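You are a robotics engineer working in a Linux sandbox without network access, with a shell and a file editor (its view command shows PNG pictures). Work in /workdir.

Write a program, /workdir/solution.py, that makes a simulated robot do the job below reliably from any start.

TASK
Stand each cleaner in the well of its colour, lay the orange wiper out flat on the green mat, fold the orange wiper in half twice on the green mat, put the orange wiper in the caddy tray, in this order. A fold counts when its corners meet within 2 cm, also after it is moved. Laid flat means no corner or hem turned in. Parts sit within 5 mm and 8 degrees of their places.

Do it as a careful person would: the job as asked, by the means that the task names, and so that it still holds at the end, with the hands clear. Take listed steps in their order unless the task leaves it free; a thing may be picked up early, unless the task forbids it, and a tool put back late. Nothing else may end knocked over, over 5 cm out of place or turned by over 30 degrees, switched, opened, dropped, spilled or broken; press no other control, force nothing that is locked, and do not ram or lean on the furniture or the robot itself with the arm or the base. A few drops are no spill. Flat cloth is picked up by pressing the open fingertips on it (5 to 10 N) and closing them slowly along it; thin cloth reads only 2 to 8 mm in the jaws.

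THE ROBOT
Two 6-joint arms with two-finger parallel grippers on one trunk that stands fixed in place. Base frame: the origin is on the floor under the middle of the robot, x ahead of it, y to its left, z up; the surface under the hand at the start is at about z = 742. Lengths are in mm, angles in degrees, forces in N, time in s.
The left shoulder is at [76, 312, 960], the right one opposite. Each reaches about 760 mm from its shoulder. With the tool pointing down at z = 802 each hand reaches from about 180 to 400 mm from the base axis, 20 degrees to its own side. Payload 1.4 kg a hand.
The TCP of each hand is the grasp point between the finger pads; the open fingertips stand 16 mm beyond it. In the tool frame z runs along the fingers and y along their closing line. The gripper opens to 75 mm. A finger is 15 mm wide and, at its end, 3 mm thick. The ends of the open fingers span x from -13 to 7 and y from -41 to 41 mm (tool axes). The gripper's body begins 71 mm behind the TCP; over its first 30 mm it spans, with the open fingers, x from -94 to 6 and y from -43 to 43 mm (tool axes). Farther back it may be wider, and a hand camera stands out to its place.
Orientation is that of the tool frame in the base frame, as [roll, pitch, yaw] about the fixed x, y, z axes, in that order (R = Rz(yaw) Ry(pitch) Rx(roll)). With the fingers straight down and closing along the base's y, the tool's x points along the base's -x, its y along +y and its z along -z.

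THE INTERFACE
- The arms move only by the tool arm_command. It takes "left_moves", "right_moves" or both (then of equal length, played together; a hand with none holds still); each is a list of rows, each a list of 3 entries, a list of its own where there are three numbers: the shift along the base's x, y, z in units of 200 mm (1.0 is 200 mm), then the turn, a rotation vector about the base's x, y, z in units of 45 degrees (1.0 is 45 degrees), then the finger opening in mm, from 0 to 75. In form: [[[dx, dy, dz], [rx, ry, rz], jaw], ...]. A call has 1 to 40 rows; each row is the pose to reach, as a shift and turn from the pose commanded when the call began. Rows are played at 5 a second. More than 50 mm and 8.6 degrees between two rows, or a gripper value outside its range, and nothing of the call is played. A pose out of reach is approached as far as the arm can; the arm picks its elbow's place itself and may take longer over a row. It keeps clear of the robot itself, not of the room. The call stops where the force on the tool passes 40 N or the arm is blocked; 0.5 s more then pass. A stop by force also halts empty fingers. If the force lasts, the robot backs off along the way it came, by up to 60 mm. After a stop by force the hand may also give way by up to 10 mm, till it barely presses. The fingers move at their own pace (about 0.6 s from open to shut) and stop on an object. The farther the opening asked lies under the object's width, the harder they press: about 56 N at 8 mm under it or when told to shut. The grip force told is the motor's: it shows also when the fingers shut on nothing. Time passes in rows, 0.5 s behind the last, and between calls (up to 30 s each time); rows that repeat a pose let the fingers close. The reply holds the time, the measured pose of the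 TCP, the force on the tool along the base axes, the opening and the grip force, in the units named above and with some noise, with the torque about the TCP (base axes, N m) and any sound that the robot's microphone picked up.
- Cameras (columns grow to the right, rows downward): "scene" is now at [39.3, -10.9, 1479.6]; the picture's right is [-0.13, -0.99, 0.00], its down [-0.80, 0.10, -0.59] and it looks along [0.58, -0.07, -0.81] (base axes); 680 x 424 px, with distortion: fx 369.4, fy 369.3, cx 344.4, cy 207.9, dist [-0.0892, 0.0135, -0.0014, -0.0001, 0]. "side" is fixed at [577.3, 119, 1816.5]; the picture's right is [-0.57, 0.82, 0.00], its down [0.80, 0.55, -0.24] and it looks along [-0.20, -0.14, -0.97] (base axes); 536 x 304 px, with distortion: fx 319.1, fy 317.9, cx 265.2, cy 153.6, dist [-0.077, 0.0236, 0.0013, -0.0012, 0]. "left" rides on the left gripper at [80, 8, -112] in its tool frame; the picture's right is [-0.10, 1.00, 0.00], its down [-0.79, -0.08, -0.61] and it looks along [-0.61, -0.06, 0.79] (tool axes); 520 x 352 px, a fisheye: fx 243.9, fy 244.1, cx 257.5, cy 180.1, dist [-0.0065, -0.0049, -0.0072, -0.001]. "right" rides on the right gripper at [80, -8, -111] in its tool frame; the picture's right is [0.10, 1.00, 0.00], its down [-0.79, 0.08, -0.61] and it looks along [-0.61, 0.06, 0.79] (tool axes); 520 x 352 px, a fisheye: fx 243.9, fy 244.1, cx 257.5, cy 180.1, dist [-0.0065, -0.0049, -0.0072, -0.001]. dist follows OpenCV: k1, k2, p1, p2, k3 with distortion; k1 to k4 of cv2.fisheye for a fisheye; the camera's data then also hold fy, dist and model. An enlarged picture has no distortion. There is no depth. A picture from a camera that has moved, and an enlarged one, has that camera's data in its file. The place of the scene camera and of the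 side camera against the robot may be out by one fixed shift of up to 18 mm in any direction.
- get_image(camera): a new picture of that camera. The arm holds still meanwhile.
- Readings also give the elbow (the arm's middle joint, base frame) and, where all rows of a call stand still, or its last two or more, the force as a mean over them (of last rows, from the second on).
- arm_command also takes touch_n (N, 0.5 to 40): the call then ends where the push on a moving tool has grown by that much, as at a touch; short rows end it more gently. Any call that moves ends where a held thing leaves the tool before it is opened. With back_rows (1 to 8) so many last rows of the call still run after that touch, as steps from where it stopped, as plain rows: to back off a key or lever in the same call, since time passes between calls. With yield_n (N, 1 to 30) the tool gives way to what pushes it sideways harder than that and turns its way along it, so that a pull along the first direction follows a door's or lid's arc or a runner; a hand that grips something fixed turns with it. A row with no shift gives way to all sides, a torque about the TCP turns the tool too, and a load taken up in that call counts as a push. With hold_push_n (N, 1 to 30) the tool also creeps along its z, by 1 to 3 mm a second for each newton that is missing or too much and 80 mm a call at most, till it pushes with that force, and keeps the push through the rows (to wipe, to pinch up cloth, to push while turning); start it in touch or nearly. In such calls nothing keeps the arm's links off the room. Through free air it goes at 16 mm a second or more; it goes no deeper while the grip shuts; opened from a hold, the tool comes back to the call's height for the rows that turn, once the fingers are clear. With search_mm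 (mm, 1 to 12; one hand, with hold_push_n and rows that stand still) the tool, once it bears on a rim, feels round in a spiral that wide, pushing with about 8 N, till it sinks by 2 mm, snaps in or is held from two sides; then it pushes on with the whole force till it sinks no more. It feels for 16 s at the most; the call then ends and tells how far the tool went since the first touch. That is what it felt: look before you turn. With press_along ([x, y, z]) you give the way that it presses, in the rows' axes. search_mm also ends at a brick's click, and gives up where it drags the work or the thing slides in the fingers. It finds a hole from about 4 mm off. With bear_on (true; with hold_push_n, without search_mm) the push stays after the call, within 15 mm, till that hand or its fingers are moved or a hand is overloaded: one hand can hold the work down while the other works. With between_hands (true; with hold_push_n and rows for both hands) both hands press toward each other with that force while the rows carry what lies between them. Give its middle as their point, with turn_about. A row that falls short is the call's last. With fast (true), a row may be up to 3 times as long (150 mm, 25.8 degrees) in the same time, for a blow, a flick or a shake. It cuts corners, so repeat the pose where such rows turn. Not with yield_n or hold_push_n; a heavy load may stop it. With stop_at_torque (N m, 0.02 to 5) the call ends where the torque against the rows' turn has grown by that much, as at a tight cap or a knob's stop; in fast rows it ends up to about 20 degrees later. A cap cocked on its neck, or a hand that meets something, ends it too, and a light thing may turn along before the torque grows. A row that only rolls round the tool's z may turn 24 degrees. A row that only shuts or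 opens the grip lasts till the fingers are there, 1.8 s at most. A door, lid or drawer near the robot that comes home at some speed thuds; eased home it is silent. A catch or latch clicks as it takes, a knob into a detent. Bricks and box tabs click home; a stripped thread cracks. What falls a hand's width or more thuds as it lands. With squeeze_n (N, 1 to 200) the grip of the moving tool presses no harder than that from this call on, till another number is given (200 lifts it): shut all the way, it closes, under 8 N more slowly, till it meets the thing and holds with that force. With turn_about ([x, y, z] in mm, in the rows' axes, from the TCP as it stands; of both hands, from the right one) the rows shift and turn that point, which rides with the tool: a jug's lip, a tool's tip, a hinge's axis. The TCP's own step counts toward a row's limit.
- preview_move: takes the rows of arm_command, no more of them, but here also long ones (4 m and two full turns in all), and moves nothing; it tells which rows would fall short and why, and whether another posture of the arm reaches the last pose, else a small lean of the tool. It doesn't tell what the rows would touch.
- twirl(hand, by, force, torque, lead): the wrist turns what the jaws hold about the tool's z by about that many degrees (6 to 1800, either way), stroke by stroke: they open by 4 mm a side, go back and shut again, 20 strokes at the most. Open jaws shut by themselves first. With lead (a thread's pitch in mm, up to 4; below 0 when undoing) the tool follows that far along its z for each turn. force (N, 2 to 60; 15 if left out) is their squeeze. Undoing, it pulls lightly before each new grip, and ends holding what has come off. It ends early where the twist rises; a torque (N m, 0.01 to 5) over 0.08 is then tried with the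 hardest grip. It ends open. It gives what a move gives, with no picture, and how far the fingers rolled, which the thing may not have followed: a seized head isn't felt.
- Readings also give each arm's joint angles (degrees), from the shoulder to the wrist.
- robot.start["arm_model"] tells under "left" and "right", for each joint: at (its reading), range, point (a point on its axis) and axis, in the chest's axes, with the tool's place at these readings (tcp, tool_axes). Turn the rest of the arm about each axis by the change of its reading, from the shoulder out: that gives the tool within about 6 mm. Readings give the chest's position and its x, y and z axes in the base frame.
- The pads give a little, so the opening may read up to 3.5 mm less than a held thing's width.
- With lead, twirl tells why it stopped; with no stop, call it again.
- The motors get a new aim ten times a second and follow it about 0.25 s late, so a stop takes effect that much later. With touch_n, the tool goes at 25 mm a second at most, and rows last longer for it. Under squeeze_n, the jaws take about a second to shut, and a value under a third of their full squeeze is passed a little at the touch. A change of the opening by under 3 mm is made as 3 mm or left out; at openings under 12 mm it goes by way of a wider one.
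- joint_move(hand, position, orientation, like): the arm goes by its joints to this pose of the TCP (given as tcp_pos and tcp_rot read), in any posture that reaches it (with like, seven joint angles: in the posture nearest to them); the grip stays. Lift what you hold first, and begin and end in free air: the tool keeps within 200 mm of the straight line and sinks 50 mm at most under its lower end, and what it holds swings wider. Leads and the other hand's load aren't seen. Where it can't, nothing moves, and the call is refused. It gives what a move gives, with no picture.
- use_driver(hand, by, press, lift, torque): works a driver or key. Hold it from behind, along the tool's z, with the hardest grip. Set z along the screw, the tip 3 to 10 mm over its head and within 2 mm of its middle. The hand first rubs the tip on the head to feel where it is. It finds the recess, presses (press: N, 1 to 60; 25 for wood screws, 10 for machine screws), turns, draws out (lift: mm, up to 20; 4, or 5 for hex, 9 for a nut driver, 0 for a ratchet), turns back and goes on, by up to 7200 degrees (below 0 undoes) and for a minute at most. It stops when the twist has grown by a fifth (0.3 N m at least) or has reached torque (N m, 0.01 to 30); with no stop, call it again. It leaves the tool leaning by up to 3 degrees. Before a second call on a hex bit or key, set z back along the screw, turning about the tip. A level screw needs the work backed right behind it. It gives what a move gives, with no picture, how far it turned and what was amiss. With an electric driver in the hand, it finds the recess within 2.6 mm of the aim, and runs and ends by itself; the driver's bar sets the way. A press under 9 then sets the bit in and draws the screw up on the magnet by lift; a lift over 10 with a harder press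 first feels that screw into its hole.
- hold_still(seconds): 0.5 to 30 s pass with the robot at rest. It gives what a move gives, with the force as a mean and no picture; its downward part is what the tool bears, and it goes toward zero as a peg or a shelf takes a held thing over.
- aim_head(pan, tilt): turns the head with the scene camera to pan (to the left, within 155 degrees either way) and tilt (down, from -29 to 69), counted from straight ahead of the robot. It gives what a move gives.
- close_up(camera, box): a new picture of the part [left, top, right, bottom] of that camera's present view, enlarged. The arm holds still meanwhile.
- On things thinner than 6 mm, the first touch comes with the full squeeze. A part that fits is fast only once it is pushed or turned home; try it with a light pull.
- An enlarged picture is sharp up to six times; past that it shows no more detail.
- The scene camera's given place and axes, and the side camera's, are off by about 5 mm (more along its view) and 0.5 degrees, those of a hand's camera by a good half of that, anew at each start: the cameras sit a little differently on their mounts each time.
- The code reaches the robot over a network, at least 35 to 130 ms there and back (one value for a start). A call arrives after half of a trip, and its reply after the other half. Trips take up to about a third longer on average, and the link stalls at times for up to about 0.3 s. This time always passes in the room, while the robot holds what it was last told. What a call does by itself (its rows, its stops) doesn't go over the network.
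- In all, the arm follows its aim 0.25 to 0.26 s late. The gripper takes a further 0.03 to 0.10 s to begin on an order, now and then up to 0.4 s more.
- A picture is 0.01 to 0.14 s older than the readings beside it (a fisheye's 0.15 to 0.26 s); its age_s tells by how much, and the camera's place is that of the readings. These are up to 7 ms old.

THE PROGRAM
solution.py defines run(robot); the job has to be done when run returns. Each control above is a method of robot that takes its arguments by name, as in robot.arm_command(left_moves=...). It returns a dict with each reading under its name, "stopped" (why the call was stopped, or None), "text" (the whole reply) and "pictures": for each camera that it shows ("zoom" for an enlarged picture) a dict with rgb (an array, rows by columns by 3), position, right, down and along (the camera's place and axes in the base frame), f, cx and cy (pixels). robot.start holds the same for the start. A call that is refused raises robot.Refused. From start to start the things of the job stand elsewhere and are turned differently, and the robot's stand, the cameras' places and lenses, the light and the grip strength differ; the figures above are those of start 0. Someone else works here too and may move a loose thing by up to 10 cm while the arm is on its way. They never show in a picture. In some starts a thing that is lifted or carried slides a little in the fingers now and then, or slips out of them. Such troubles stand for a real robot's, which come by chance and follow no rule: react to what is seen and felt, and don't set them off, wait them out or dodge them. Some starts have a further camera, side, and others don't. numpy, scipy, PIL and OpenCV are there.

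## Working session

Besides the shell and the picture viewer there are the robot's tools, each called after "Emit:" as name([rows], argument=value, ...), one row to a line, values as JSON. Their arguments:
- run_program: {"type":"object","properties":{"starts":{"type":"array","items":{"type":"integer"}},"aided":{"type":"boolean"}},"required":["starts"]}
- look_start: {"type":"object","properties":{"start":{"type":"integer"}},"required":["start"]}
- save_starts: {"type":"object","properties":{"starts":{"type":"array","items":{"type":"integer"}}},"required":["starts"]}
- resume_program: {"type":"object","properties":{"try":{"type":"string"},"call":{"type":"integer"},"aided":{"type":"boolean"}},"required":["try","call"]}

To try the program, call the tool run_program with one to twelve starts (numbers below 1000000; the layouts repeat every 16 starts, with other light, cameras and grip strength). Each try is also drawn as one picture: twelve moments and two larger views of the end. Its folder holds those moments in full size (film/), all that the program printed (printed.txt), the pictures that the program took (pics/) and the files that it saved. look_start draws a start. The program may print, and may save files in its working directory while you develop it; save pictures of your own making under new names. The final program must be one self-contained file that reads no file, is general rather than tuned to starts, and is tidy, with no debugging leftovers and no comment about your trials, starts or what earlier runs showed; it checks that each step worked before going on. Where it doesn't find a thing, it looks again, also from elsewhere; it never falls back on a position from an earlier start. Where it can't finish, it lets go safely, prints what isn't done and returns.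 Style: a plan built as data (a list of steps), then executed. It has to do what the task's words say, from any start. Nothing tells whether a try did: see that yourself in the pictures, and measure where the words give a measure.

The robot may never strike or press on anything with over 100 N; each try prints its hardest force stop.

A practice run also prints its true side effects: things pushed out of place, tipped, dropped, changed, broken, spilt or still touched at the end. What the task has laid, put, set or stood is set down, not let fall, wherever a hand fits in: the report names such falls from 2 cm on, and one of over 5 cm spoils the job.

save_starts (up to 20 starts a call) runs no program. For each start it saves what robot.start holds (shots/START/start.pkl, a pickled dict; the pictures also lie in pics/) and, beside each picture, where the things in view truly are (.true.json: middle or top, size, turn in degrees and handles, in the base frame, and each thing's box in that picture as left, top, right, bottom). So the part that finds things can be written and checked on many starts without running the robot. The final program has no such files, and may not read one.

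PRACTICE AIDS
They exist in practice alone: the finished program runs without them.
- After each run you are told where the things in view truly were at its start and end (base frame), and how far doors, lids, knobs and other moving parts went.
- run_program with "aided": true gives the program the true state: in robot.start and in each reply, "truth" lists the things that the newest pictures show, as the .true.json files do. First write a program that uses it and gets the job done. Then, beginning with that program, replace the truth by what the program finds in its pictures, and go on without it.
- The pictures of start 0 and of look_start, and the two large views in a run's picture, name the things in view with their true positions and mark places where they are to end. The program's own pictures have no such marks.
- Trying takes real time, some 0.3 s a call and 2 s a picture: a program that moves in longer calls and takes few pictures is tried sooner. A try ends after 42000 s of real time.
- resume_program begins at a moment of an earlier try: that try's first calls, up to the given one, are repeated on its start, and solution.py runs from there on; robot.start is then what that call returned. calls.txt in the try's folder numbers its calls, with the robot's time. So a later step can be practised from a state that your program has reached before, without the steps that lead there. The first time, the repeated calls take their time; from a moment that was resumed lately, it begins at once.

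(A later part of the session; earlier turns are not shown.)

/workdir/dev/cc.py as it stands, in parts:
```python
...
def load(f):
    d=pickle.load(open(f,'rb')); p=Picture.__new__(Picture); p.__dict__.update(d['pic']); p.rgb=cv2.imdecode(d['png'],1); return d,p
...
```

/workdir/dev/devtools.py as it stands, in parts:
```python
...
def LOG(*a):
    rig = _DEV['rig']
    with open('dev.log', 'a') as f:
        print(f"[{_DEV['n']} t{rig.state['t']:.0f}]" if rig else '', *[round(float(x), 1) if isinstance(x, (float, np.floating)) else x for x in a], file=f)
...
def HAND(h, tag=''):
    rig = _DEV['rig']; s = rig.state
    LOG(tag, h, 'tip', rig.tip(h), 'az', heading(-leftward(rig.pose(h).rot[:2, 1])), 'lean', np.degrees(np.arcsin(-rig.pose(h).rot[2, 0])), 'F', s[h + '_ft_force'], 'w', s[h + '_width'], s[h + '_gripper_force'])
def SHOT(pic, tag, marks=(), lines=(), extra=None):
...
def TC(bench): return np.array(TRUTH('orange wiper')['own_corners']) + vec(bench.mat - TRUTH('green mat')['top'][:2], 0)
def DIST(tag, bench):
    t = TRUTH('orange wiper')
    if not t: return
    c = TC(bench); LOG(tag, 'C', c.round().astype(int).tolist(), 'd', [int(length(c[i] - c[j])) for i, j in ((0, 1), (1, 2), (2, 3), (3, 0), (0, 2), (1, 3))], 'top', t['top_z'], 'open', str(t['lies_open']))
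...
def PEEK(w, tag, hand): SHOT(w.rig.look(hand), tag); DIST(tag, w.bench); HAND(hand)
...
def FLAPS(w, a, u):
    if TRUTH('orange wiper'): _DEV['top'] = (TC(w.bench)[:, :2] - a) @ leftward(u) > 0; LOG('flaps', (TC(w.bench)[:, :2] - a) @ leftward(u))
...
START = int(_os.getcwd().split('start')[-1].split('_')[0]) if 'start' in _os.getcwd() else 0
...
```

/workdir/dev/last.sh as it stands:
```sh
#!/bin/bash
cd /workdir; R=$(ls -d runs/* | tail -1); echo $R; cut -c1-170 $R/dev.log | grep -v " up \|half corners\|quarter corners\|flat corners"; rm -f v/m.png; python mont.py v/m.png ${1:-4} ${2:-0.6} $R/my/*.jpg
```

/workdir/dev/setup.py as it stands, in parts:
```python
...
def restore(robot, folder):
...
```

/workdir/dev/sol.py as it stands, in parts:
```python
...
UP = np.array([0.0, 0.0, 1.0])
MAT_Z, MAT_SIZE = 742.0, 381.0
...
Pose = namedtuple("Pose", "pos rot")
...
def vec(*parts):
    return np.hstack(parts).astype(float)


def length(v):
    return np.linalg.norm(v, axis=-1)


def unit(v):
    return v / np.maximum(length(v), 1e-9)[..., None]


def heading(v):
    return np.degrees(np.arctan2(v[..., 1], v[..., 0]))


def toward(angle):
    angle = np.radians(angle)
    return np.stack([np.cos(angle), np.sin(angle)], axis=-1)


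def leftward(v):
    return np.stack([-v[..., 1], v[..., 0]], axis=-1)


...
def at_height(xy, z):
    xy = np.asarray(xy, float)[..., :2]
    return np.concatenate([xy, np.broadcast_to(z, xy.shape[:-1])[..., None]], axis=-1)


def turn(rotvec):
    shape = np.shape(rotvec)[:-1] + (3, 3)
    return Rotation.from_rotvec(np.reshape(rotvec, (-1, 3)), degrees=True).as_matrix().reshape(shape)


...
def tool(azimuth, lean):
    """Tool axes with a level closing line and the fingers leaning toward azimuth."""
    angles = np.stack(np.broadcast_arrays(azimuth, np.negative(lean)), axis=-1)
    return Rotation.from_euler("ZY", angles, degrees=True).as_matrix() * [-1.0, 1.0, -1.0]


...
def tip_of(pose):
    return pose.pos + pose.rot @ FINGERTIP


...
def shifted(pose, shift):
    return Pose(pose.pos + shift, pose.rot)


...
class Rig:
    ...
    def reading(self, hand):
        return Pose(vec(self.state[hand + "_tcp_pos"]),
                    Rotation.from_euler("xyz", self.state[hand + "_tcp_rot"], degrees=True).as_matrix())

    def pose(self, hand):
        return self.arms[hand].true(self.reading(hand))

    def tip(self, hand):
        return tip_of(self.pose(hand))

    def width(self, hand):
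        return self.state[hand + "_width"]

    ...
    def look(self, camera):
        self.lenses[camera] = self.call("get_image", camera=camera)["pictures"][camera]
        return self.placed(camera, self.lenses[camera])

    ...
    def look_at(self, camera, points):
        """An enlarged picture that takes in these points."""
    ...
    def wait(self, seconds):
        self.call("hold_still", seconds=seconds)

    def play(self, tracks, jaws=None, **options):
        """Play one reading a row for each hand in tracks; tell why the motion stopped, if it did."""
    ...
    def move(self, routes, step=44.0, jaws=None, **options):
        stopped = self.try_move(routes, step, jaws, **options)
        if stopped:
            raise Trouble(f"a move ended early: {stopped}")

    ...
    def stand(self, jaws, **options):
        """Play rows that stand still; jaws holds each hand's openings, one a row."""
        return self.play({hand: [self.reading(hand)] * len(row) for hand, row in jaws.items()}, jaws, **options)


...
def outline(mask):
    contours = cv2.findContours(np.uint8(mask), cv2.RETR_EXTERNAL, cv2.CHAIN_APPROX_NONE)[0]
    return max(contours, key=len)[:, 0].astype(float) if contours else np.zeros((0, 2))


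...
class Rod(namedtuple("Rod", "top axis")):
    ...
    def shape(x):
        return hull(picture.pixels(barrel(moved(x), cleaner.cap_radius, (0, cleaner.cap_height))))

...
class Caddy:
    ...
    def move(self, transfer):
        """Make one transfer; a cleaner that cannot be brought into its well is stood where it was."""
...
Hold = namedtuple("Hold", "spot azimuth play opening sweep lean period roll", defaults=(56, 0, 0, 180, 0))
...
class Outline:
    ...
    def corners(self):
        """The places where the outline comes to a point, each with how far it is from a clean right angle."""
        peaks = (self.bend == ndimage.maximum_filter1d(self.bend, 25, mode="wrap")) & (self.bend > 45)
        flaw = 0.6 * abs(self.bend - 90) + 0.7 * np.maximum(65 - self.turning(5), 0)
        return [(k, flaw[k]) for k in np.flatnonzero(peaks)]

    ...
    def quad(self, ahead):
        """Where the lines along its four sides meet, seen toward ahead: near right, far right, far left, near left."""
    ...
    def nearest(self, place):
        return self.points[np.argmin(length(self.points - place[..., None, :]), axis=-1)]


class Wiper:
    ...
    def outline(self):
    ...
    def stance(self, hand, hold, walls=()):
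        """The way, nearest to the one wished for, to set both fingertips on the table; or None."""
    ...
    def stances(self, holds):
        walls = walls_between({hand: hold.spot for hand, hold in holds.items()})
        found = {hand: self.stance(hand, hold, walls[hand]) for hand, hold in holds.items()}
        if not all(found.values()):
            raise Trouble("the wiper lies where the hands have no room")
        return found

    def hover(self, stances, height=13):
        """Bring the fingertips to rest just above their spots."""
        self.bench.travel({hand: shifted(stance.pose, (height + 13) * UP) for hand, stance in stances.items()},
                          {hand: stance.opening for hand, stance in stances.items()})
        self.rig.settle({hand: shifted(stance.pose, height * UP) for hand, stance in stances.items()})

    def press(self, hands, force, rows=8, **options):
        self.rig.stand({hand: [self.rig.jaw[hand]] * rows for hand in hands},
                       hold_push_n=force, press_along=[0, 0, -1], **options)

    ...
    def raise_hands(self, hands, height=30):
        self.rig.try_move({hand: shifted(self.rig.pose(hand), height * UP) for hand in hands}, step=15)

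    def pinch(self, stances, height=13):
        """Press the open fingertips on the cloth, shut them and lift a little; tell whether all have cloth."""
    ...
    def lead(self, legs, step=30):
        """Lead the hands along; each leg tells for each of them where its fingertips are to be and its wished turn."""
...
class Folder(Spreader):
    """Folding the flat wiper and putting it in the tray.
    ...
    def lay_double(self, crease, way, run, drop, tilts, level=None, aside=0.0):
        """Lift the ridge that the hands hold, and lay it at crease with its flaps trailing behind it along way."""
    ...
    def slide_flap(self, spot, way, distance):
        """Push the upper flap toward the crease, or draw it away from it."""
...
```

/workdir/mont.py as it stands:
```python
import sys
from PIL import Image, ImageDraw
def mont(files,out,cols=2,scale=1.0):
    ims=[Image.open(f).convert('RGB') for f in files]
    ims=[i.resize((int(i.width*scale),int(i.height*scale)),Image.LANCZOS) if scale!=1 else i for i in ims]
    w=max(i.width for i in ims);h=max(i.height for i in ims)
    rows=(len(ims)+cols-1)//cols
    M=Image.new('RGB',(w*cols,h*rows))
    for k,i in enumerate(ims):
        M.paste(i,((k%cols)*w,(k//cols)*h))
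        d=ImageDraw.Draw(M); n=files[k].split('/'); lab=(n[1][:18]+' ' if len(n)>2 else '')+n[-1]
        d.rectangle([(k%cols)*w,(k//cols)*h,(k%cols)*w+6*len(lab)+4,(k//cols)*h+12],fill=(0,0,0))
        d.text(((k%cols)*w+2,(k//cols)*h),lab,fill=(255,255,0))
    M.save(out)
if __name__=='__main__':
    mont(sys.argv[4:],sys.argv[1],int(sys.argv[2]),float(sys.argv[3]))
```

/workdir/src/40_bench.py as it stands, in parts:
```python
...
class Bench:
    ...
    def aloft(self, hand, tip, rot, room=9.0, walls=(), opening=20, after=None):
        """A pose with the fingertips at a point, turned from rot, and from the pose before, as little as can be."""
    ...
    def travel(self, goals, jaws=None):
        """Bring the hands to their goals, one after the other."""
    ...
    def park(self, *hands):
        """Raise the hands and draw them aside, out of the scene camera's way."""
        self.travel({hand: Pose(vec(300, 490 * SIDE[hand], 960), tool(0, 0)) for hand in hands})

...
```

```bash
cd /workdir && grep -H "== half" runs/042_*/dev.log | cut -c1-230; grep -n "hold_push_n\|press(" dev/expK.py dev/expL.py dev/expN.py | cut -c1-200
```

```text
runs/042_start0/dev.log:[411 t836] == half 0.498 C [[225, -147, 746], [495, -230, 751], [503, -242, 754], [235, -145, 751]] d [282, 14, 285, 11, 293, 273] top 762.0 open 0.51
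runs/042_start10/dev.log:[268 t515] == half 0.514 C [[491, -258, 749], [220, -144, 750], [231, -148, 746], [511, -217, 755]] d [294, 12, 288, 46, 282, 300] top 757.0 open 0.52
runs/042_start10/dev.log:[451 t932] == half 0.508 C [[512, -234, 758], [247, -141, 757], [221, -145, 748], [493, -224, 750]] d [280, 27, 283, 22, 304, 259] top 758.0 open 0.52
runs/042_start11/dev.log:[382 t757] == half 0.500 C [[221, -128, 768], [497, -221, 758], [513, -211, 743], [241, -122, 764]] d [291, 24, 286, 21, 304, 274] top 768.0 open 0.51
runs/042_start12/dev.log:[287 t574] == half 0.490 C [[226, -120, 751], [504, -218, 745], [508, -220, 743], [230, -126, 743]] d [294, 4, 293, 10, 299, 289] top 753.0 open 0.51
runs/042_start12/dev.log:[416 t866] == half 0.490 C [[231, -117, 760], [501, -221, 747], [506, -217, 746], [227, -122, 743]] d [289, 6, 294, 18, 292, 291] top 760.0 open 0.51
runs/042_start14/dev.log:[266 t517] == half 0.505 C [[231, -136, 745], [507, -203, 749], [501, -253, 754], [236, -148, 749]] d [284, 50, 285, 13, 294, 276] top 761.0 open 0.52
runs/042_start14/dev.log:[408 t800] == half 0.494 C [[227, -128, 747], [500, -232, 753], [507, -237, 759], [229, -147, 750]] d [292, 10, 292, 19, 300, 284] top 760.0 open 0.5
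runs/042_start3/dev.log:[292 t602] == half 0.480 C [[236, -147, 745], [234, -145, 747], [506, -242, 754], [514, -223, 754]] d [3, 288, 20, 288, 286, 290] top 765.0 open 0.49
runs/042_start3/dev.log:[455 t954] == half 0.505 C [[228, -157, 743], [504, -229, 751], [498, -242, 743], [233, -121, 751]] d [285, 16, 291, 37, 283, 291] top 760.0 open 0.52
runs/042_start5/dev.log:[237 t459] == half 0.490 C [[230, -140, 761], [501, -240, 745], [507, -240, 744], [225, -148, 743]] d [289, 6, 296, 20, 294, 290] top 761.0 open 0.51
runs/042_start5/dev.log:[377 t785] == half 0.498 C [[222, -146, 750], [495, -219, 747], [500, -237, 761], [226, -149, 750]] d [282, 23, 287, 5, 292, 277] top 761.0 open 0.51
runs/042_start6/dev.log:[487 t990] == half 0.475 C [[496, -237, 755], [227, -138, 751], [227, -146, 745], [515, -202, 751]] d [286, 10, 293, 40, 284, 295] top 760.0 open 0.49
runs/042_start8/dev.log:[391 t807] == half 0.493 C [[499, -231, 765], [235, -137, 757], [220, -143, 747], [495, -232, 758]] d [280, 19, 289, 8, 293, 276] top 765.0 open 0.51
runs/042_start9/dev.log:[291 t559] == half 0.494 C [[230, -149, 757], [227, -122, 748], [498, -242, 748], [504, -237, 762]] d [28, 296, 16, 287, 283, 300] top 766.0 open 0.51
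dev/expL.py:103:        rig.stand({'left': vec([0] * 6, np.linspace(8, 44, 6))}, hold_push_n=3, press_along=[0, 0, -1]); peek(w, 'left', 'open')
dev/expN.py:69:        rig.stand({'left': [opening] * 8}, hold_push_n=max(force, 4), press_along=[0, 0, -1]); d0 = rig.tip('left') - tip_of(st.pose)
dev/expN.py:71:        stop = rig.play({'left': [shifted(rig.reading('left'), st.shift * (1 - j / opening)) for j in jaws]}, {'left': jaws}, hold_push_n=force, press_along=[0, 0, -1])
dev/expN.py:72:        if stop: rig.stand({'left': [0] * 4}, hold_push_n=force, press_along=[0, 0, -1])
dev/expN.py:78:        rig.stand({'left': vec([0] * 4, np.linspace(8, opening, 6))}, hold_push_n=3, press_along=[0, 0, -1]); rig.move({'left': shifted(rig.pose('left'), 30 * UP)}); bench.park('left')
```

```bash
cd /workdir && sed -n '285,294p' runs/042_start12/calls.txt | cut -c1-150; sed -n '235,243p' runs/042_start5/calls.txt | cut -c1-150; cat build.sh; cat dev/ed.py; cat dev/strip.py; python - <<'E'
import pickle,glob
f=sorted(glob.glob('/workdir/runs/042_start12/my/*half_scene.pkl'))[0]
d=pickle.load(open(f,'rb')); print(d['truth']['orange wiper']); print(d['truth'].keys())
E
```

```text
285 570.5 s arm_command
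286 574.1 s arm_command
287 574.2 s close_up
288 574.4 s close_up
289 574.6 s close_up
290 574.7 s close_up
291 574.9 s close_up
292 578.3 s arm_command
293 579.3 s arm_command
294 583.5 s arm_command
235 455.5 s arm_command
236 458.9 s arm_command
237 459.1 s close_up
238 459.2 s close_up
239 459.3 s close_up
240 459.5 s close_up
241 459.6 s close_up
242 463.0 s arm_command
243 463.8 s arm_command
#!/bin/bash
# ./build.sh [extra files appended]  -> solution.py ; also dev/sol.py (sources only, importable)
cd /workdir; cat src/*.py > dev/sol.py; cat src/*.py "$@" > solution.py; python3 -c "import ast;ast.parse(open('solution.py').read())"
def sub(f,a,b):
    s=open(f).read(); assert s.count(a)==1,(f,a,s.count(a)); open(f,'w').write(s.replace(a,b))
def cut(f,start,end,new):
    s=open(f).read(); i=s.index(start); j=s.index(end,i) if end else len(s); open(f,'w').write(s[:i]+new+s[j:])
"""top-down strips of the outline pictures: strip.py run cols scale starts...  (one row a start)"""
import sys,glob,pickle; sys.path.insert(0,'/workdir/dev')
from sol import *
from PIL import Image
def loadshot(f):
    d=pickle.load(open(f,'rb')); p=Picture.__new__(Picture); p.__dict__.update(d['pic']); p.rgb=cv2.imdecode(d['png'],1); return p,d
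def topdown(f,scale=.42,ext=(-210,220,-290,230)):
    p,d=loadshot(f); mat=d['extra']['mat']
    xs=np.arange(ext[1],ext[0],-1/scale); ys=np.arange(ext[3],ext[2],-1/scale); G=np.stack(np.meshgrid(xs,ys,indexing='ij'),-1)+mat
    px=p.pixels(at_height(G,745.)).astype('f4'); im=cv2.remap(cv2.GaussianBlur(p.rgb,(0,0),.4/scale*.6),px[...,0],px[...,1],cv2.INTER_LINEAR)
    to=lambda q:(int(round((ext[3]-(q[1]-mat[1]))*scale)),int(round((ext[1]-(q[0]-mat[0]))*scale)))
    t=d['truth'].get('orange wiper')
    if t and 'green mat' in d['truth']:
        off=mat-d['truth']['green mat']['top'][:2]
        for i,c in enumerate(t['own_corners']): cv2.circle(im,to(vec(c[:2])+off),2,[(255,0,0),(0,0,255),(120,0,0),(0,200,255)][i],-1)
    for q in d['extra'].get('spots',[]): cv2.drawMarker(im,to(q),(0,0,0),cv2.MARKER_TILTED_CROSS,6,1)
    cv2.putText(im,f.split('/')[1].split('start')[1]+' '+f.split('/')[-1][4:-4]+(' %d%%'%(t['lies_open']*(100 if t['lies_open']<=1.01 else 1)) if t else ''),(2,11),0,.38,(0,0,0),1)
    return im,to,d
def shots(run,s): return [f for f in sorted(glob.glob(f'runs/{run}_start{s}/my/*.pkl')) if (pickle.load(open(f,'rb'))['extra'] or {}).get('mat') is not None]
def grid(rows,cols):
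    blank=next(r for r in rows if r)[0]*0; out=[]
    for r in rows:
        r=r+[blank]*(-len(r)%cols); out+=[np.hstack(r[i:i+cols]) for i in range(0,len(r),cols)]
    Image.fromarray(np.vstack(out)).save('v/m.png')
if __name__=='__main__':
    run=sys.argv[1]; a,b=map(int,sys.argv[2].split(':')); scale=float(sys.argv[3])
    starts=sys.argv[4:] or sorted((x.split('start')[1] for x in glob.glob(f'runs/{run}_start*')),key=int)
    rows=[[topdown(f,scale)[0] for f in shots(run,s)[a:b or None]] for s in starts]
    grid(rows,max(map(len,rows)))
{'name': 'orange wiper', 'centre': [382.0, -112.0, 744.0], 'corners': [[221.0, -125.0, 751.0], [503.0, -225.0, 743.0], [546.0, -88.0, 752.0], [268.0, 10.0, 743.0]], 'top_z': 753.0, 'own_corners': [[221.0, -125.0, 751.0], [499.0, -223.0, 745.0], [503.0, -225.0, 743.0], [225.0, -131.0, 743.0]], 'lies_open': 0.51}
dict_keys(['contact cleaner can', 'alcohol bottle', 'swab tube', 'grease pen', 'orange wiper', 'green mat', 'caddy tray', 'cleaning caddy', 'black lead', 'black plug', 'blue plug', 'blue lead', 'brown lead', 'brown plug', 'blue work t-shirt'])
```

```bash
cd /workdir && cat > dev/expR.py <<'E'

def hard_pinch(w, stances, force, rows=7):
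    rig = w.rig; w.hover(stances, 13); w.press(stances, 6); 
    if force > 6: w.press(stances, force, 6)
    for hand in stances: HAND(hand, f'down {tip_of(stances[hand].pose)}')
    PEEK(w, 'down', 'right')
    for _ in range(3):
        jaws = {hand: vec(np.linspace(max(rig.width(hand), 7), 7, rows), 0, 0, 0) for hand in stances}
        tracks = {hand: [shifted(rig.reading(hand), stance.shift * (jaws[hand][0] - jaw) / stance.opening) for jaw in jaws[hand]] for hand, stance in stances.items()}
        if not rig.play(tracks, jaws, hold_push_n=force, press_along=[0, 0, -1]): break
    PEEK(w, 'shut', 'right')

def trial(w, force, inset, lean, opening=52, rows=7, aside=0):
    rig = w.rig; shape = w.outline(); corners = shape.quad(w.FIRST)
    hem, crease = shape.nearest(np.array([corners[[0, 3]].mean(axis=0), corners[1:3].mean(axis=0)])); along = unit(crease - hem)
    LOG('TRIAL', force, inset, lean, opening, rows); c0 = TC(w.bench)
    hard_pinch(w, w.stances({"right": Hold(hem + inset * along + aside * leftward(along), heading(along), 3, opening=opening, lean=lean, period=360)}), force, rows)
    w.raise_hands(['right'], 50); PEEK(w, 'up', 'right'); w.outline()
    LOG('moved', ((TC(w.bench) - c0)[:, :2] @ leftward(along)).round())
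    rig.move({'right': shifted(rig.pose('right'), (MAT_Z + 8 - rig.tip('right')[2]) * UP)}, 15); w.press(['right'], 3, 5)
    rig.stand({'right': np.linspace(8, opening + 10, 8)}, hold_push_n=force, press_along=[0, 0, -1]); w.raise_hands(['right'], 50); PEEK(w, 'back', 'right'); w.bench.park('right')
E
cat > dev/cfg.py <<'E'

def run2(robot):
    rig, bench, w = restore(robot, '/workdir/runs/042_start%d' % START); w = Folder(bench)
    trial(w, 20, 10, 0)
    trial(w, 20, 12, 25)
E
./build.sh dev/devtools.py dev/setup.py dev/expR.py dev/cfg.py
```

```text
(no output)
```

Emit:
resume_program(try="042_start12", call=287, aided=true)

```text
start 12: the program ran to its end; ended at 638 s after 43 calls; force stops 0; side effects: none; picture: runs/043_start12/film.png
truly, at the start (base frame, mm): contact cleaner can middle [498.0, 244.0, 802.0], turned 94.0 degrees; alcohol bottle middle [670.0, 160.0, 790.0], turned -174.0 degrees; swab tube middle [612.0, 35.0, 785.0], turned -156.0 degrees; grease pen middle [600.0, 335.0, 795.0], turned -63.0 degrees; orange wiper middle [363.0, -74.0, 764.0], its own corners [[449.0, -60.0, 753.0], [394.0, -117.0, 743.0], [321.0, -111.0, 773.0], [349.0, 18.0, 743.0]], 22% lying open; green mat top [360.0, -45.0, 742.0], turned 90.0 degrees; caddy tray top [294.0, 280.0, 744.0], turned 90.0 degrees; cleaning caddy middle [325.0, 280.0, 759.0], turned -90.0 degrees; black lead middle [294.0, 481.0, 743.0]; black plug middle [422.0, 457.0, 746.0], turned -90.0 degrees; black plug middle [422.0, 505.0, 746.0], turned -90.0 degrees; blue plug middle [422.0, 559.0, 746.0], turned -90.0 degrees; blue lead middle [294.0, 583.0, 743.0]; blue plug middle [422.0, 607.0, 746.0], turned -90.0 degrees
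truly, at the end (base frame, mm): contact cleaner can middle [423.0, 349.0, 807.0], turned 153.0 degrees; alcohol bottle middle [423.0, 295.0, 795.0], turned 107.0 degrees; swab tube middle [424.0, 247.0, 790.0], turned 154.0 degrees; grease pen middle [424.0, 208.0, 800.0], turned -73.0 degrees; orange wiper middle [384.0, -120.0, 746.0], its own corners [[257.0, -180.0, 746.0], [477.0, -227.0, 745.0], [504.0, -225.0, 745.0], [226.0, -131.0, 743.0]], 50% lying open; green mat top [360.0, -45.0, 742.0], turned 90.0 degrees; caddy tray top [294.0, 280.0, 744.0], turned 90.0 degrees; blue work t-shirt middle [374.0, -566.0, 786.0], its own corners (two of the hem, then the upper outer ends) [[472.0, -609.0, 742.0], [440.0, -590.0, 741.0], [470.0, -526.0, 770.0], [470.0, -541.0, 744.0]], the middle of its top edge [315.0, -545.0, 819.0], 12% lying open; black lead middle [294.0, 481.0, 743.0]; blue lead middle [294.0, 583.0, 743.0]; black plug middle [422.0, 505.0, 746.0], turned -90.0 degrees; black plug middle [422.0, 457.0, 746.0], turned -90.0 degrees; blue plug middle [422.0, 559.0, 746.0], turned -90.0 degrees; blue plug middle [422.0, 607.0, 746.0], turned -90.0 degrees; brown lead middle [294.0, 685.0, 743.0]; brown plug middle [422.0, 661.0, 746.0], turned -90.0 degrees
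```

```bash
cd /workdir; dev/last.sh 4 0.6
```

```text
runs/043_start12
[1 t574] == look 0.490 C [[226, -120, 751], [504, -218, 745], [508, -220, 743], [230, -126, 743]] d [294, 4, 293, 10, 299, 289] top 753.0 open 0.51
[1 t574] TRIAL 20 10 0 52 7
[5 t583] down [ 369.3 -164.9  744. ] right tip [ 369.7 -165.3  748.6] az 72.0 lean -0.6 F [-2.5, 1.6, 22.2] w 51.8 0.1
[6 t583] down C [[226, -120, 751], [504, -218, 745], [508, -220, 743], [230, -126, 743]] d [294, 4, 293, 10, 299, 289] top 753.0 open 0.51
[6 t583]  right tip [ 369.7 -165.3  748.6] az 72.0 lean -0.6 F [-2.5, 1.6, 22.2] w 51.8 0.1
[7 t585]   stop: stopped in row 3 (right hand): the held thing left the tool; the commanded pose is now the measured one
[8 t586]   stop: stopped in row 3 (right hand): the held thing left the tool; the commanded pose is now the measured one
[10 t594] shut C [[241, -144, 758], [479, -224, 743], [508, -220, 745], [231, -126, 743]] d [251, 29, 292, 25, 277, 266] top 758.0 open 0.5
[10 t594]  right tip [ 368.8 -168.   748.7] az 71.9 lean -2.0 F [-1.3, 2.4, 19.3] w 7.2 8.9
[12 t596]  right tip [ 368.9 -167.3  789. ] az 71.8 lean -1.6 F [-1.4, -0.5, -0.5] w 2.2 50.1
[13 t596] == look 0.338 C [[247, -157, 747], [478, -225, 743], [509, -220, 745], [231, -126, 743]] d [240, 31, 293, 35, 269, 266] top 797.0 open 0.51
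[13 t596] moved [-32.  23.  -1.  -1.]
[18 t604] back C [[246, -156, 746], [479, -224, 743], [509, -220, 745], [230, -126, 743]] d [242, 30, 294, 34, 270, 267] top 763.0 open 0.51
[18 t604]  right tip [ 369.3 -167.7  788.6] az 72.0 lean -1.7 F [0.8, 0.5, -1.5] w 62.0 0.1
[20 t607] == look 0.484 C [[246, -156, 746], [479, -224, 743], [509, -220, 745], [230, -126, 743]] d [242, 30, 294, 34, 270, 267] top 763.0 open 0.51
[20 t607] TRIAL 20 12 25 52 7
[26 t617] down [ 369.1 -166.1  744. ] right tip [ 369.3 -165.   751.3] az 72.2 lean 25.5 F [-2.6, -2.5, 19.5] w 51.8 0.0
[27 t617] down C [[246, -156, 746], [479, -224, 743], [509, -220, 745], [230, -126, 743]] d [242, 30, 294, 34, 270, 267] top 759.0 open 0.51
[27 t617]  right tip [ 369.3 -165.   751.3] az 72.2 lean 25.5 F [-2.6, -2.5, 19.5] w 51.8 0.0
[28 t620]   stop: stopped in row 6 (right hand): the held thing left the tool; the commanded pose is now the measured one
[29 t622]   stop: stopped in row 4 (right hand): the held thing left the tool; the commanded pose is now the measured one
[31 t625] shut C [[259, -169, 745], [481, -224, 743], [509, -220, 745], [231, -126, 743]] d [228, 28, 293, 51, 255, 268] top 759.0 open 0.5
[31 t625]  right tip [ 379.7 -158.5  751.1] az 71.4 lean 28.8 F [-3.5, -3.9, 22.0] w 2.2 42.9
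[33 t627]  right tip [ 376.8 -160.   793.7] az 71.9 lean 27.6 F [0.6, -0.2, -2.6] w 2.2 42.5
[34 t627] == look 0.408 C [[262, -175, 745], [480, -224, 743], [509, -220, 745], [231, -126, 743]] d [223, 29, 293, 58, 251, 267] top 799.0 open 0.5
[34 t627] moved [-21.  -1.   0.  -1.]
[39 t634] back C [[262, -175, 746], [482, -222, 745], [509, -220, 745], [231, -126, 743]] d [224, 27, 293, 58, 251, 268] top 765.0 open 0.5
[39 t634]  right tip [ 377.5 -161.7  792.2] az 71.6 lean 27.2 F [0.3, 0.8, -2.1] w 62.0 0.0
```

View /workdir/v/m.png

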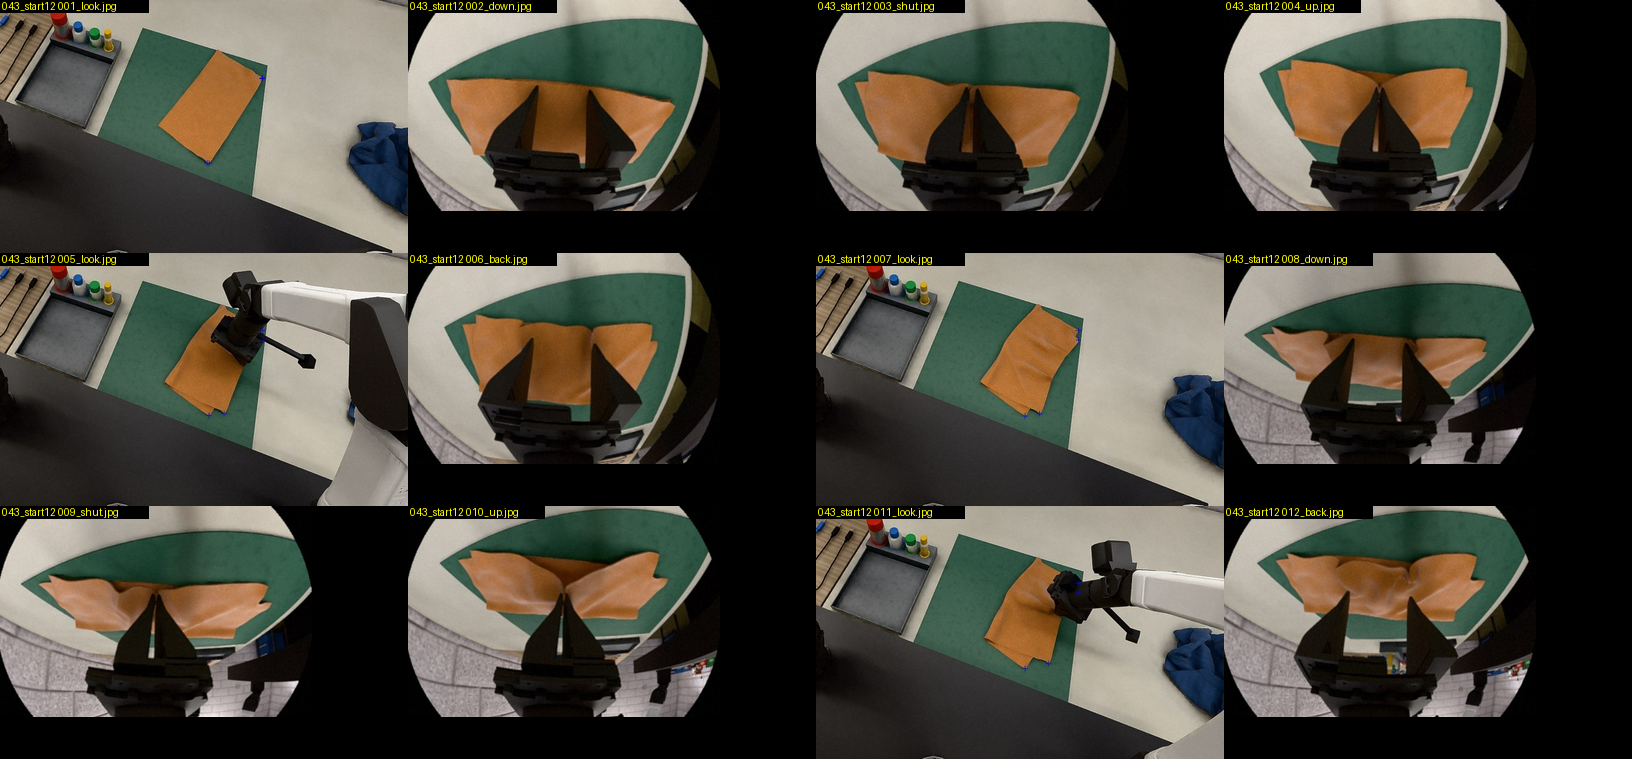

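```bash
cd /workdir && sed -n '1,200p' dev/expG.py | grep -n "G[0-4]\|R[0-4]" | cut -c1-220; cat >> dev/expR.py <<'E'

def watch(w, tag, area):
    SHOT(w.rig.look_at('scene', area), tag); DIST(tag, w.bench)

def classic(w, hand='right', height=.8, depth=32, tilt=30, eye=None):
    rig = w.rig; shape = w.outline(); q = shape.quad(w.FIRST); area = at_height(q + .3 * (q - shape.middle), 770)
    a, b = q[1], q[2]; t = unit(b - a); along = -leftward(t); mid = (a + b) / 2 - 11 * along; r = length(b - a) / 2 - depth
    if eye: w.bench.travel({'left': w.bench.aloft('left', at_height(mid + 210 * along, 880), tool(heading(-along), 75))}, {'left': 75})
    ok = w.pinch(w.stances({hand: Hold(mid - r * t, heading(along), 5, opening=48, sweep=1, period=360, roll=3)}), 15); HAND(hand, ok)
    for part in ((25, 45), (70, 90), (112, 135), (150, 165)):
        w.lead([{hand: Pose(at_height(mid - r * toward(k)[0] * t, MAT_Z + 4 + height * r * toward(k)[1]), turn(vec(np.interp(k, (60, 150), (0, tilt)) * leftward(t), 0)) @ tool(heading(along), 0))} for k in part], 20)
        PEEK(w, f'arc{part[-1]}', hand)
        if eye: SHOT(rig.look('left'), 'eye')
    rig.stand({hand: [15, 30]}); rig.move({hand: shifted(rig.pose(hand), vec(25 * t, 40))}, 15); PEEK(w, 'free', hand); w.bench.park(hand); watch(w, 'end', area)
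E
cat > dev/cfg.py <<'E'

def run2(robot):
    rig, bench, w = restore(robot, '/workdir/runs/042_start%d' % START); w = Folder(bench)
    classic(w, eye=True)
E
./build.sh dev/devtools.py dev/setup.py dev/expR.py dev/cfg.py
```

```text
(no output)
```

Emit:
resume_program(try="042_start12", call=287, aided=true)

```text
start 12: the program ran to its end; ended at 608 s after 30 calls; force stops 0; side effects: none; picture: runs/044_start12/film.png
truly, at the start (base frame, mm): contact cleaner can middle [498.0, 244.0, 802.0], turned 94.0 degrees; alcohol bottle middle [670.0, 160.0, 790.0], turned -174.0 degrees; swab tube middle [612.0, 35.0, 785.0], turned -156.0 degrees; grease pen middle [600.0, 335.0, 795.0], turned -63.0 degrees; orange wiper middle [363.0, -74.0, 764.0], its own corners [[449.0, -60.0, 753.0], [394.0, -117.0, 743.0], [321.0, -111.0, 773.0], [349.0, 18.0, 743.0]], 22% lying open; green mat top [360.0, -45.0, 742.0], turned 90.0 degrees; caddy tray top [294.0, 280.0, 744.0], turned 90.0 degrees; cleaning caddy middle [325.0, 280.0, 759.0], turned -90.0 degrees; black lead middle [294.0, 481.0, 743.0]; black plug middle [422.0, 457.0, 746.0], turned -90.0 degrees; black plug middle [422.0, 505.0, 746.0], turned -90.0 degrees; blue plug middle [422.0, 559.0, 746.0], turned -90.0 degrees; blue lead middle [294.0, 583.0, 743.0]; blue plug middle [422.0, 607.0, 746.0], turned -90.0 degrees
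truly, at the end (base frame, mm): contact cleaner can middle [423.0, 349.0, 807.0], turned 153.0 degrees; alcohol bottle middle [423.0, 295.0, 795.0], turned 107.0 degrees; swab tube middle [424.0, 247.0, 790.0], turned 154.0 degrees; grease pen middle [424.0, 208.0, 800.0], turned -73.0 degrees; orange wiper middle [332.0, -83.0, 749.0], its own corners [[236.0, -121.0, 752.0], [379.0, -84.0, 758.0], [394.0, -95.0, 760.0], [235.0, -127.0, 743.0]], 26% lying open; green mat top [360.0, -45.0, 742.0], turned 90.0 degrees; caddy tray top [294.0, 280.0, 744.0], turned 90.0 degrees; blue work t-shirt middle [374.0, -566.0, 786.0], its own corners (two of the hem, then the upper outer ends) [[472.0, -609.0, 742.0], [440.0, -590.0, 741.0], [470.0, -526.0, 770.0], [470.0, -541.0, 744.0]], the middle of its top edge [315.0, -545.0, 819.0], 12% lying open; cleaning caddy middle [325.0, 280.0, 759.0], turned -90.0 degrees; black plug middle [422.0, 457.0, 746.0], turned -90.0 degrees; black plug middle [422.0, 505.0, 746.0], turned -90.0 degrees; black lead middle [294.0, 481.0, 743.0]; blue plug middle [422.0, 559.0, 746.0], turned -90.0 degrees
```

```bash
cd /workdir; dev/last.sh 4 0.6
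```

```text
runs/044_start12
[1 t574] == look 0.490 C [[226, -120, 751], [504, -218, 745], [508, -220, 743], [230, -126, 743]] d [294, 4, 293, 10, 299, 289] top 753.0 open 0.51
[8 t588] down [538.6 -93.4 744. ] right tip [540.1 -94.1 748.9] az 70.3 lean 10.6 F [4.8, 1.7, 9.3] w 47.8 0.0
[9 t591] shut right tip [531.8 -87.  750.3] az 71.0 lean 11.3 F [3.5, -0.3, 6.8] w 9.0 51.9
[10 t593] True right tip [518.5 -88.2 771.1] az 71.1 lean 10.2 F [-0.8, -0.8, -1.1] w 8.8 50.2
[12 t594] arc45 C [[241, -116, 752], [521, -170, 754], [521, -180, 749], [240, -122, 743]] d [285, 11, 286, 10, 287, 285] top 819.0 open 0.43
[12 t594]  right tip [482.6 -70.8 812.2] az 70.0 lean 0.4 F [-2.2, -0.6, -1.3] w 8.8 50.4
[15 t596] arc90 C [[241, -116, 752], [451, -88, 760], [461, -96, 743], [240, -122, 743]] d [212, 21, 222, 10, 221, 214] top 850.0 open 0.33
[15 t596]  right tip [406.3 -47.  839.8] az 70.4 lean -0.1 F [4.0, 3.4, -1.2] w 8.5 49.8
[18 t598] arc135 C [[241, -116, 752], [395, -85, 759], [407, -92, 761], [240, -122, 743]] d [157, 14, 170, 10, 167, 160] top 820.0 open 0.26
[18 t598]  right tip [330.6 -20.4 811.4] az 70.3 lean -0.1 F [0.8, 3.4, -0.9] w 7.0 41.3
[21 t600] arc165 C [[241, -116, 752], [384, -79, 759], [398, -90, 761], [240, -122, 743]] d [147, 17, 162, 10, 159, 151] top 786.0 open 0.26
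[21 t600]  right tip [302.4  -8.1 771.8] az 70.4 lean 0.2 F [0.2, -0.6, 1.8] w 7.0 41.4
[25 t604] free C [[241, -116, 752], [384, -79, 758], [399, -90, 760], [240, -122, 743]] d [147, 18, 163, 10, 160, 151] top 776.0 open 0.26
[25 t604]  right tip [278.2  -1.2 806.7] az 70.3 lean 0.1 F [1.1, 0.0, -1.5] w 30.0 0.0
[27 t608] end C [[241, -116, 752], [384, -79, 758], [399, -90, 760], [240, -122, 743]] d [147, 18, 163, 10, 160, 151] top 776.0 open 0.26
```

View /workdir/v/m.png

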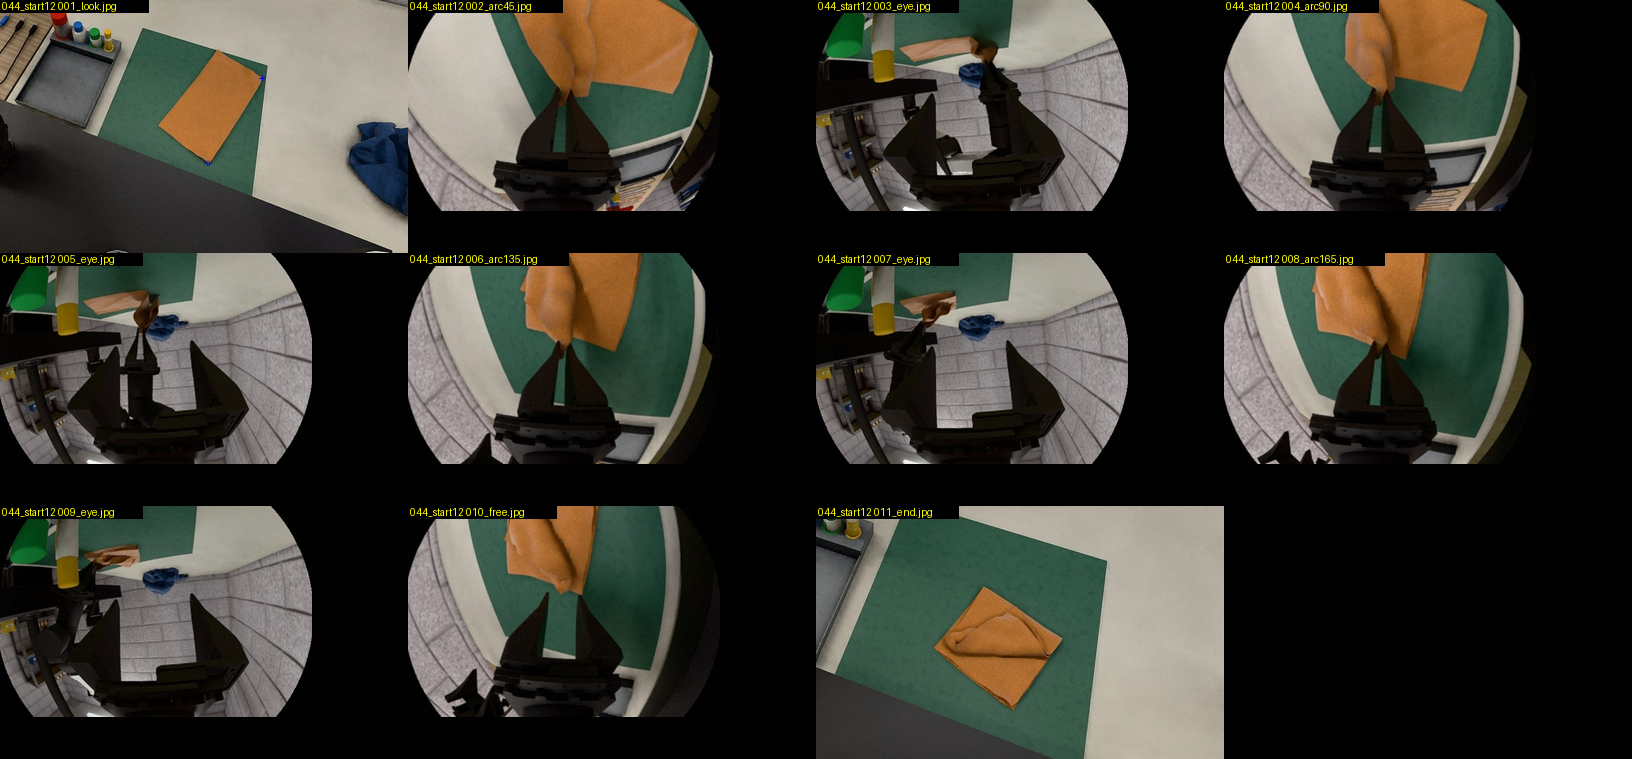

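```bash
cd /workdir && cat >> dev/expR.py <<'E'

def zoom(w, hand, spot, tag, r=45):
    SHOT(w.rig.look_at(hand, at_height(spot + r * toward(np.arange(4) * 90), 745)), tag, extra=dict(spot=spot)); DIST(tag, w.bench)

def strip_fold(w, slide=12, low=3, lean=25, edge=8):
    rig = w.rig; shape = w.outline(); q = shape.quad(w.FIRST); area = at_height(q + .3 * (q - shape.middle), 770)
    hem, crease = shape.nearest(np.array([q[[0, 3]].mean(axis=0), q[1:3].mean(axis=0)])); along = unit(crease - hem); FLAPS(w, hem, along)
    hold = Hold(hem + (low + 6) * along, heading(along), 3, opening=52, lean=lean, period=360); st = w.stances({'right': hold})
    w.hover(st); rig.wait(.5); zoom(w, 'right', hem, 'before')
    w.slide_flap(hem + 30 * along, along, slide)
    w.hover(st); rig.wait(.5); zoom(w, 'right', hem, 'slid')
    both = w.stances({'right': hold, 'left': Hold(crease - edge * along, heading(-along), 3, opening=52, lean=25, period=360)})
    LOG(w.pinch(both)); PEEK(w, 'pinched', 'right'); PEEK(w, 'pinched', 'left')
    y = w.bench.mat[1]
    w.lay_double(vec(430, np.clip(-105, y - 100, y + 68)), toward(w.SECOND), 205, 112, (0, 25), None, 60)
    shape = w.outline(); q = shape.quad(w.SECOND); watch(w, 'end', at_height(q + .3 * (q - shape.middle), 750))
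E
cat > dev/cfg.py <<'E'

def run2(robot):
    rig, bench, w = restore(robot, '/workdir/runs/042_start%d' % START); w = Folder(bench)
    strip_fold(w)
E
./build.sh dev/devtools.py dev/setup.py dev/expR.py dev/cfg.py
```

```text
(no output)
```

Emit:
resume_program(try="042_start12", call=287, aided=true)

```text
start 12: the program ran to its end; ended at 644 s after 42 calls; force stops 0; side effects: none; picture: runs/045_start12/film.png
truly, at the start (base frame, mm): contact cleaner can middle [498.0, 244.0, 802.0], turned 94.0 degrees; alcohol bottle middle [670.0, 160.0, 790.0], turned -174.0 degrees; swab tube middle [612.0, 35.0, 785.0], turned -156.0 degrees; grease pen middle [600.0, 335.0, 795.0], turned -63.0 degrees; orange wiper middle [363.0, -74.0, 764.0], its own corners [[449.0, -60.0, 753.0], [394.0, -117.0, 743.0], [321.0, -111.0, 773.0], [349.0, 18.0, 743.0]], 22% lying open; green mat top [360.0, -45.0, 742.0], turned 90.0 degrees; caddy tray top [294.0, 280.0, 744.0], turned 90.0 degrees; cleaning caddy middle [325.0, 280.0, 759.0], turned -90.0 degrees; black lead middle [294.0, 481.0, 743.0]; black plug middle [422.0, 457.0, 746.0], turned -90.0 degrees; black plug middle [422.0, 505.0, 746.0], turned -90.0 degrees; blue plug middle [422.0, 559.0, 746.0], turned -90.0 degrees; blue lead middle [294.0, 583.0, 743.0]; blue plug middle [422.0, 607.0, 746.0], turned -90.0 degrees
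truly, at the end (base frame, mm): contact cleaner can middle [423.0, 349.0, 807.0], turned 153.0 degrees; alcohol bottle middle [423.0, 295.0, 795.0], turned 107.0 degrees; swab tube middle [424.0, 247.0, 790.0], turned 154.0 degrees; grease pen middle [424.0, 208.0, 800.0], turned -73.0 degrees; orange wiper middle [361.0, -97.0, 748.0], its own corners [[327.0, -186.0, 758.0], [334.0, -179.0, 743.0], [333.0, -194.0, 743.0], [331.0, -190.0, 744.0]], 25% lying open; green mat top [360.0, -45.0, 742.0], turned 90.0 degrees; caddy tray top [294.0, 280.0, 744.0], turned 90.0 degrees; blue work t-shirt middle [374.0, -566.0, 786.0], its own corners (two of the hem, then the upper outer ends) [[472.0, -609.0, 742.0], [440.0, -590.0, 741.0], [470.0, -526.0, 770.0], [470.0, -541.0, 744.0]], the middle of its top edge [315.0, -545.0, 819.0], 12% lying open; black lead middle [294.0, 481.0, 743.0]; blue lead middle [294.0, 583.0, 743.0]; black plug middle [422.0, 505.0, 746.0], turned -90.0 degrees; black plug middle [422.0, 457.0, 746.0], turned -90.0 degrees; blue plug middle [422.0, 559.0, 746.0], turned -90.0 degrees; blue plug middle [422.0, 607.0, 746.0], turned -90.0 degrees; brown lead middle [294.0, 685.0, 743.0]; brown plug middle [422.0, 661.0, 746.0], turned -90.0 degrees
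```

```bash
cd /workdir; dev/last.sh 4 0.7
```

```text
runs/045_start12
[1 t574] == look 0.490 C [[226, -120, 751], [504, -218, 745], [508, -220, 743], [230, -126, 743]] d [294, 4, 293, 10, 299, 289] top 753.0 open 0.51
[1 t574] flaps [ 150.8 -143.9 -148.4  145.1]
[6 t581] before C [[226, -120, 751], [504, -218, 745], [508, -220, 743], [230, -126, 743]] d [294, 4, 293, 10, 299, 289] top 753.0 open 0.51
[11 t589] slid 12 [ 2.  10.8  0.2]
[16 t594] slid C [[229, -121, 751], [499, -216, 745], [508, -220, 744], [231, -126, 743]] d [286, 9, 292, 9, 296, 282] top 755.0 open 0.51
[21 t605] down [ 369.1 -165.7  744. ] right tip [ 369.2 -165.   751.5] az 71.9 lean 30.4 F [-2.2, -1.4, 10.4] w 51.8 0.0
[21 t605] down [408.9 -44.7 744. ] left tip [408.5 -45.5 745.8] az -108.0 lean 30.0 F [0.3, 1.4, 7.8] w 52.0 0.1
[22 t618] shut right tip [ 373.  -161.8  751.6] az 72.1 lean 31.3 F [-1.7, -1.8, 7.4] w 3.2 52.7
[22 t618] shut left tip [409.1 -48.1 746.4] az -108.1 lean 31.0 F [-2.9, 3.4, 8.4] w 6.0 6.8
[23 t620] True
[24 t620] pinched C [[249, -120, 748], [487, -210, 745], [490, -216, 743], [248, -126, 743]] d [254, 7, 258, 7, 259, 253] top 788.0 open 0.44
[24 t620]  right tip [ 369.7 -162.7  778.3] az 72.3 lean 30.8 F [-0.3, -1.0, -1.5] w 3.2 52.8
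[25 t620] pinched C [[249, -120, 748], [487, -210, 745], [490, -216, 743], [248, -126, 743]] d [254, 7, 258, 7, 259, 253] top 788.0 open 0.44
[25 t620]  left tip [408.5 -45.9 768.6] az -108.1 lean 30.0 F [2.6, -1.8, -1.2] w 2.5 52.7
[28 t626] hang C [[250, -266, 741], [284, -244, 741], [289, -258, 741], [276, -259, 743]] d [40, 14, 13, 27, 39, 17] top 883.0 open 0.1
[28 t626]  right tip [ 280.6 -262.6  865.2] az 100.5 lean 33.4 F [0.0, 1.1, 1.3] w 3.0 52.7
[30 t629] laid C [[330, -224, 757], [334, -211, 743], [332, -228, 743], [333, -228, 745]] d [19, 17, 2, 13, 14, 17] top 774.0 open 0.24
[30 t629]  right tip [ 449.  -165.5  760.1] az 120.6 lean 30.5 F [-5.8, -1.8, 3.9] w 3.0 53.2
[32 t631] aside C [[333, -180, 756], [339, -174, 743], [338, -189, 743], [337, -185, 745]] d [15, 15, 4, 12, 16, 11] top 765.0 open 0.24
[32 t631]  right tip [ 438.5 -110.3  754.5] az 120.4 lean 28.5 F [0.6, -4.1, 7.7] w 3.0 53.6
[38 t643] == look 0.242 C [[332, -181, 758], [339, -174, 743], [338, -189, 743], [336, -185, 744]] d [17, 15, 4, 15, 18, 11] top 763.0 open 0.25
[39 t643] end C [[332, -181, 758], [339, -174, 743], [338, -189, 743], [336, -185, 744]] d [17, 15, 4, 15, 18, 11] top 763.0 open 0.25
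```

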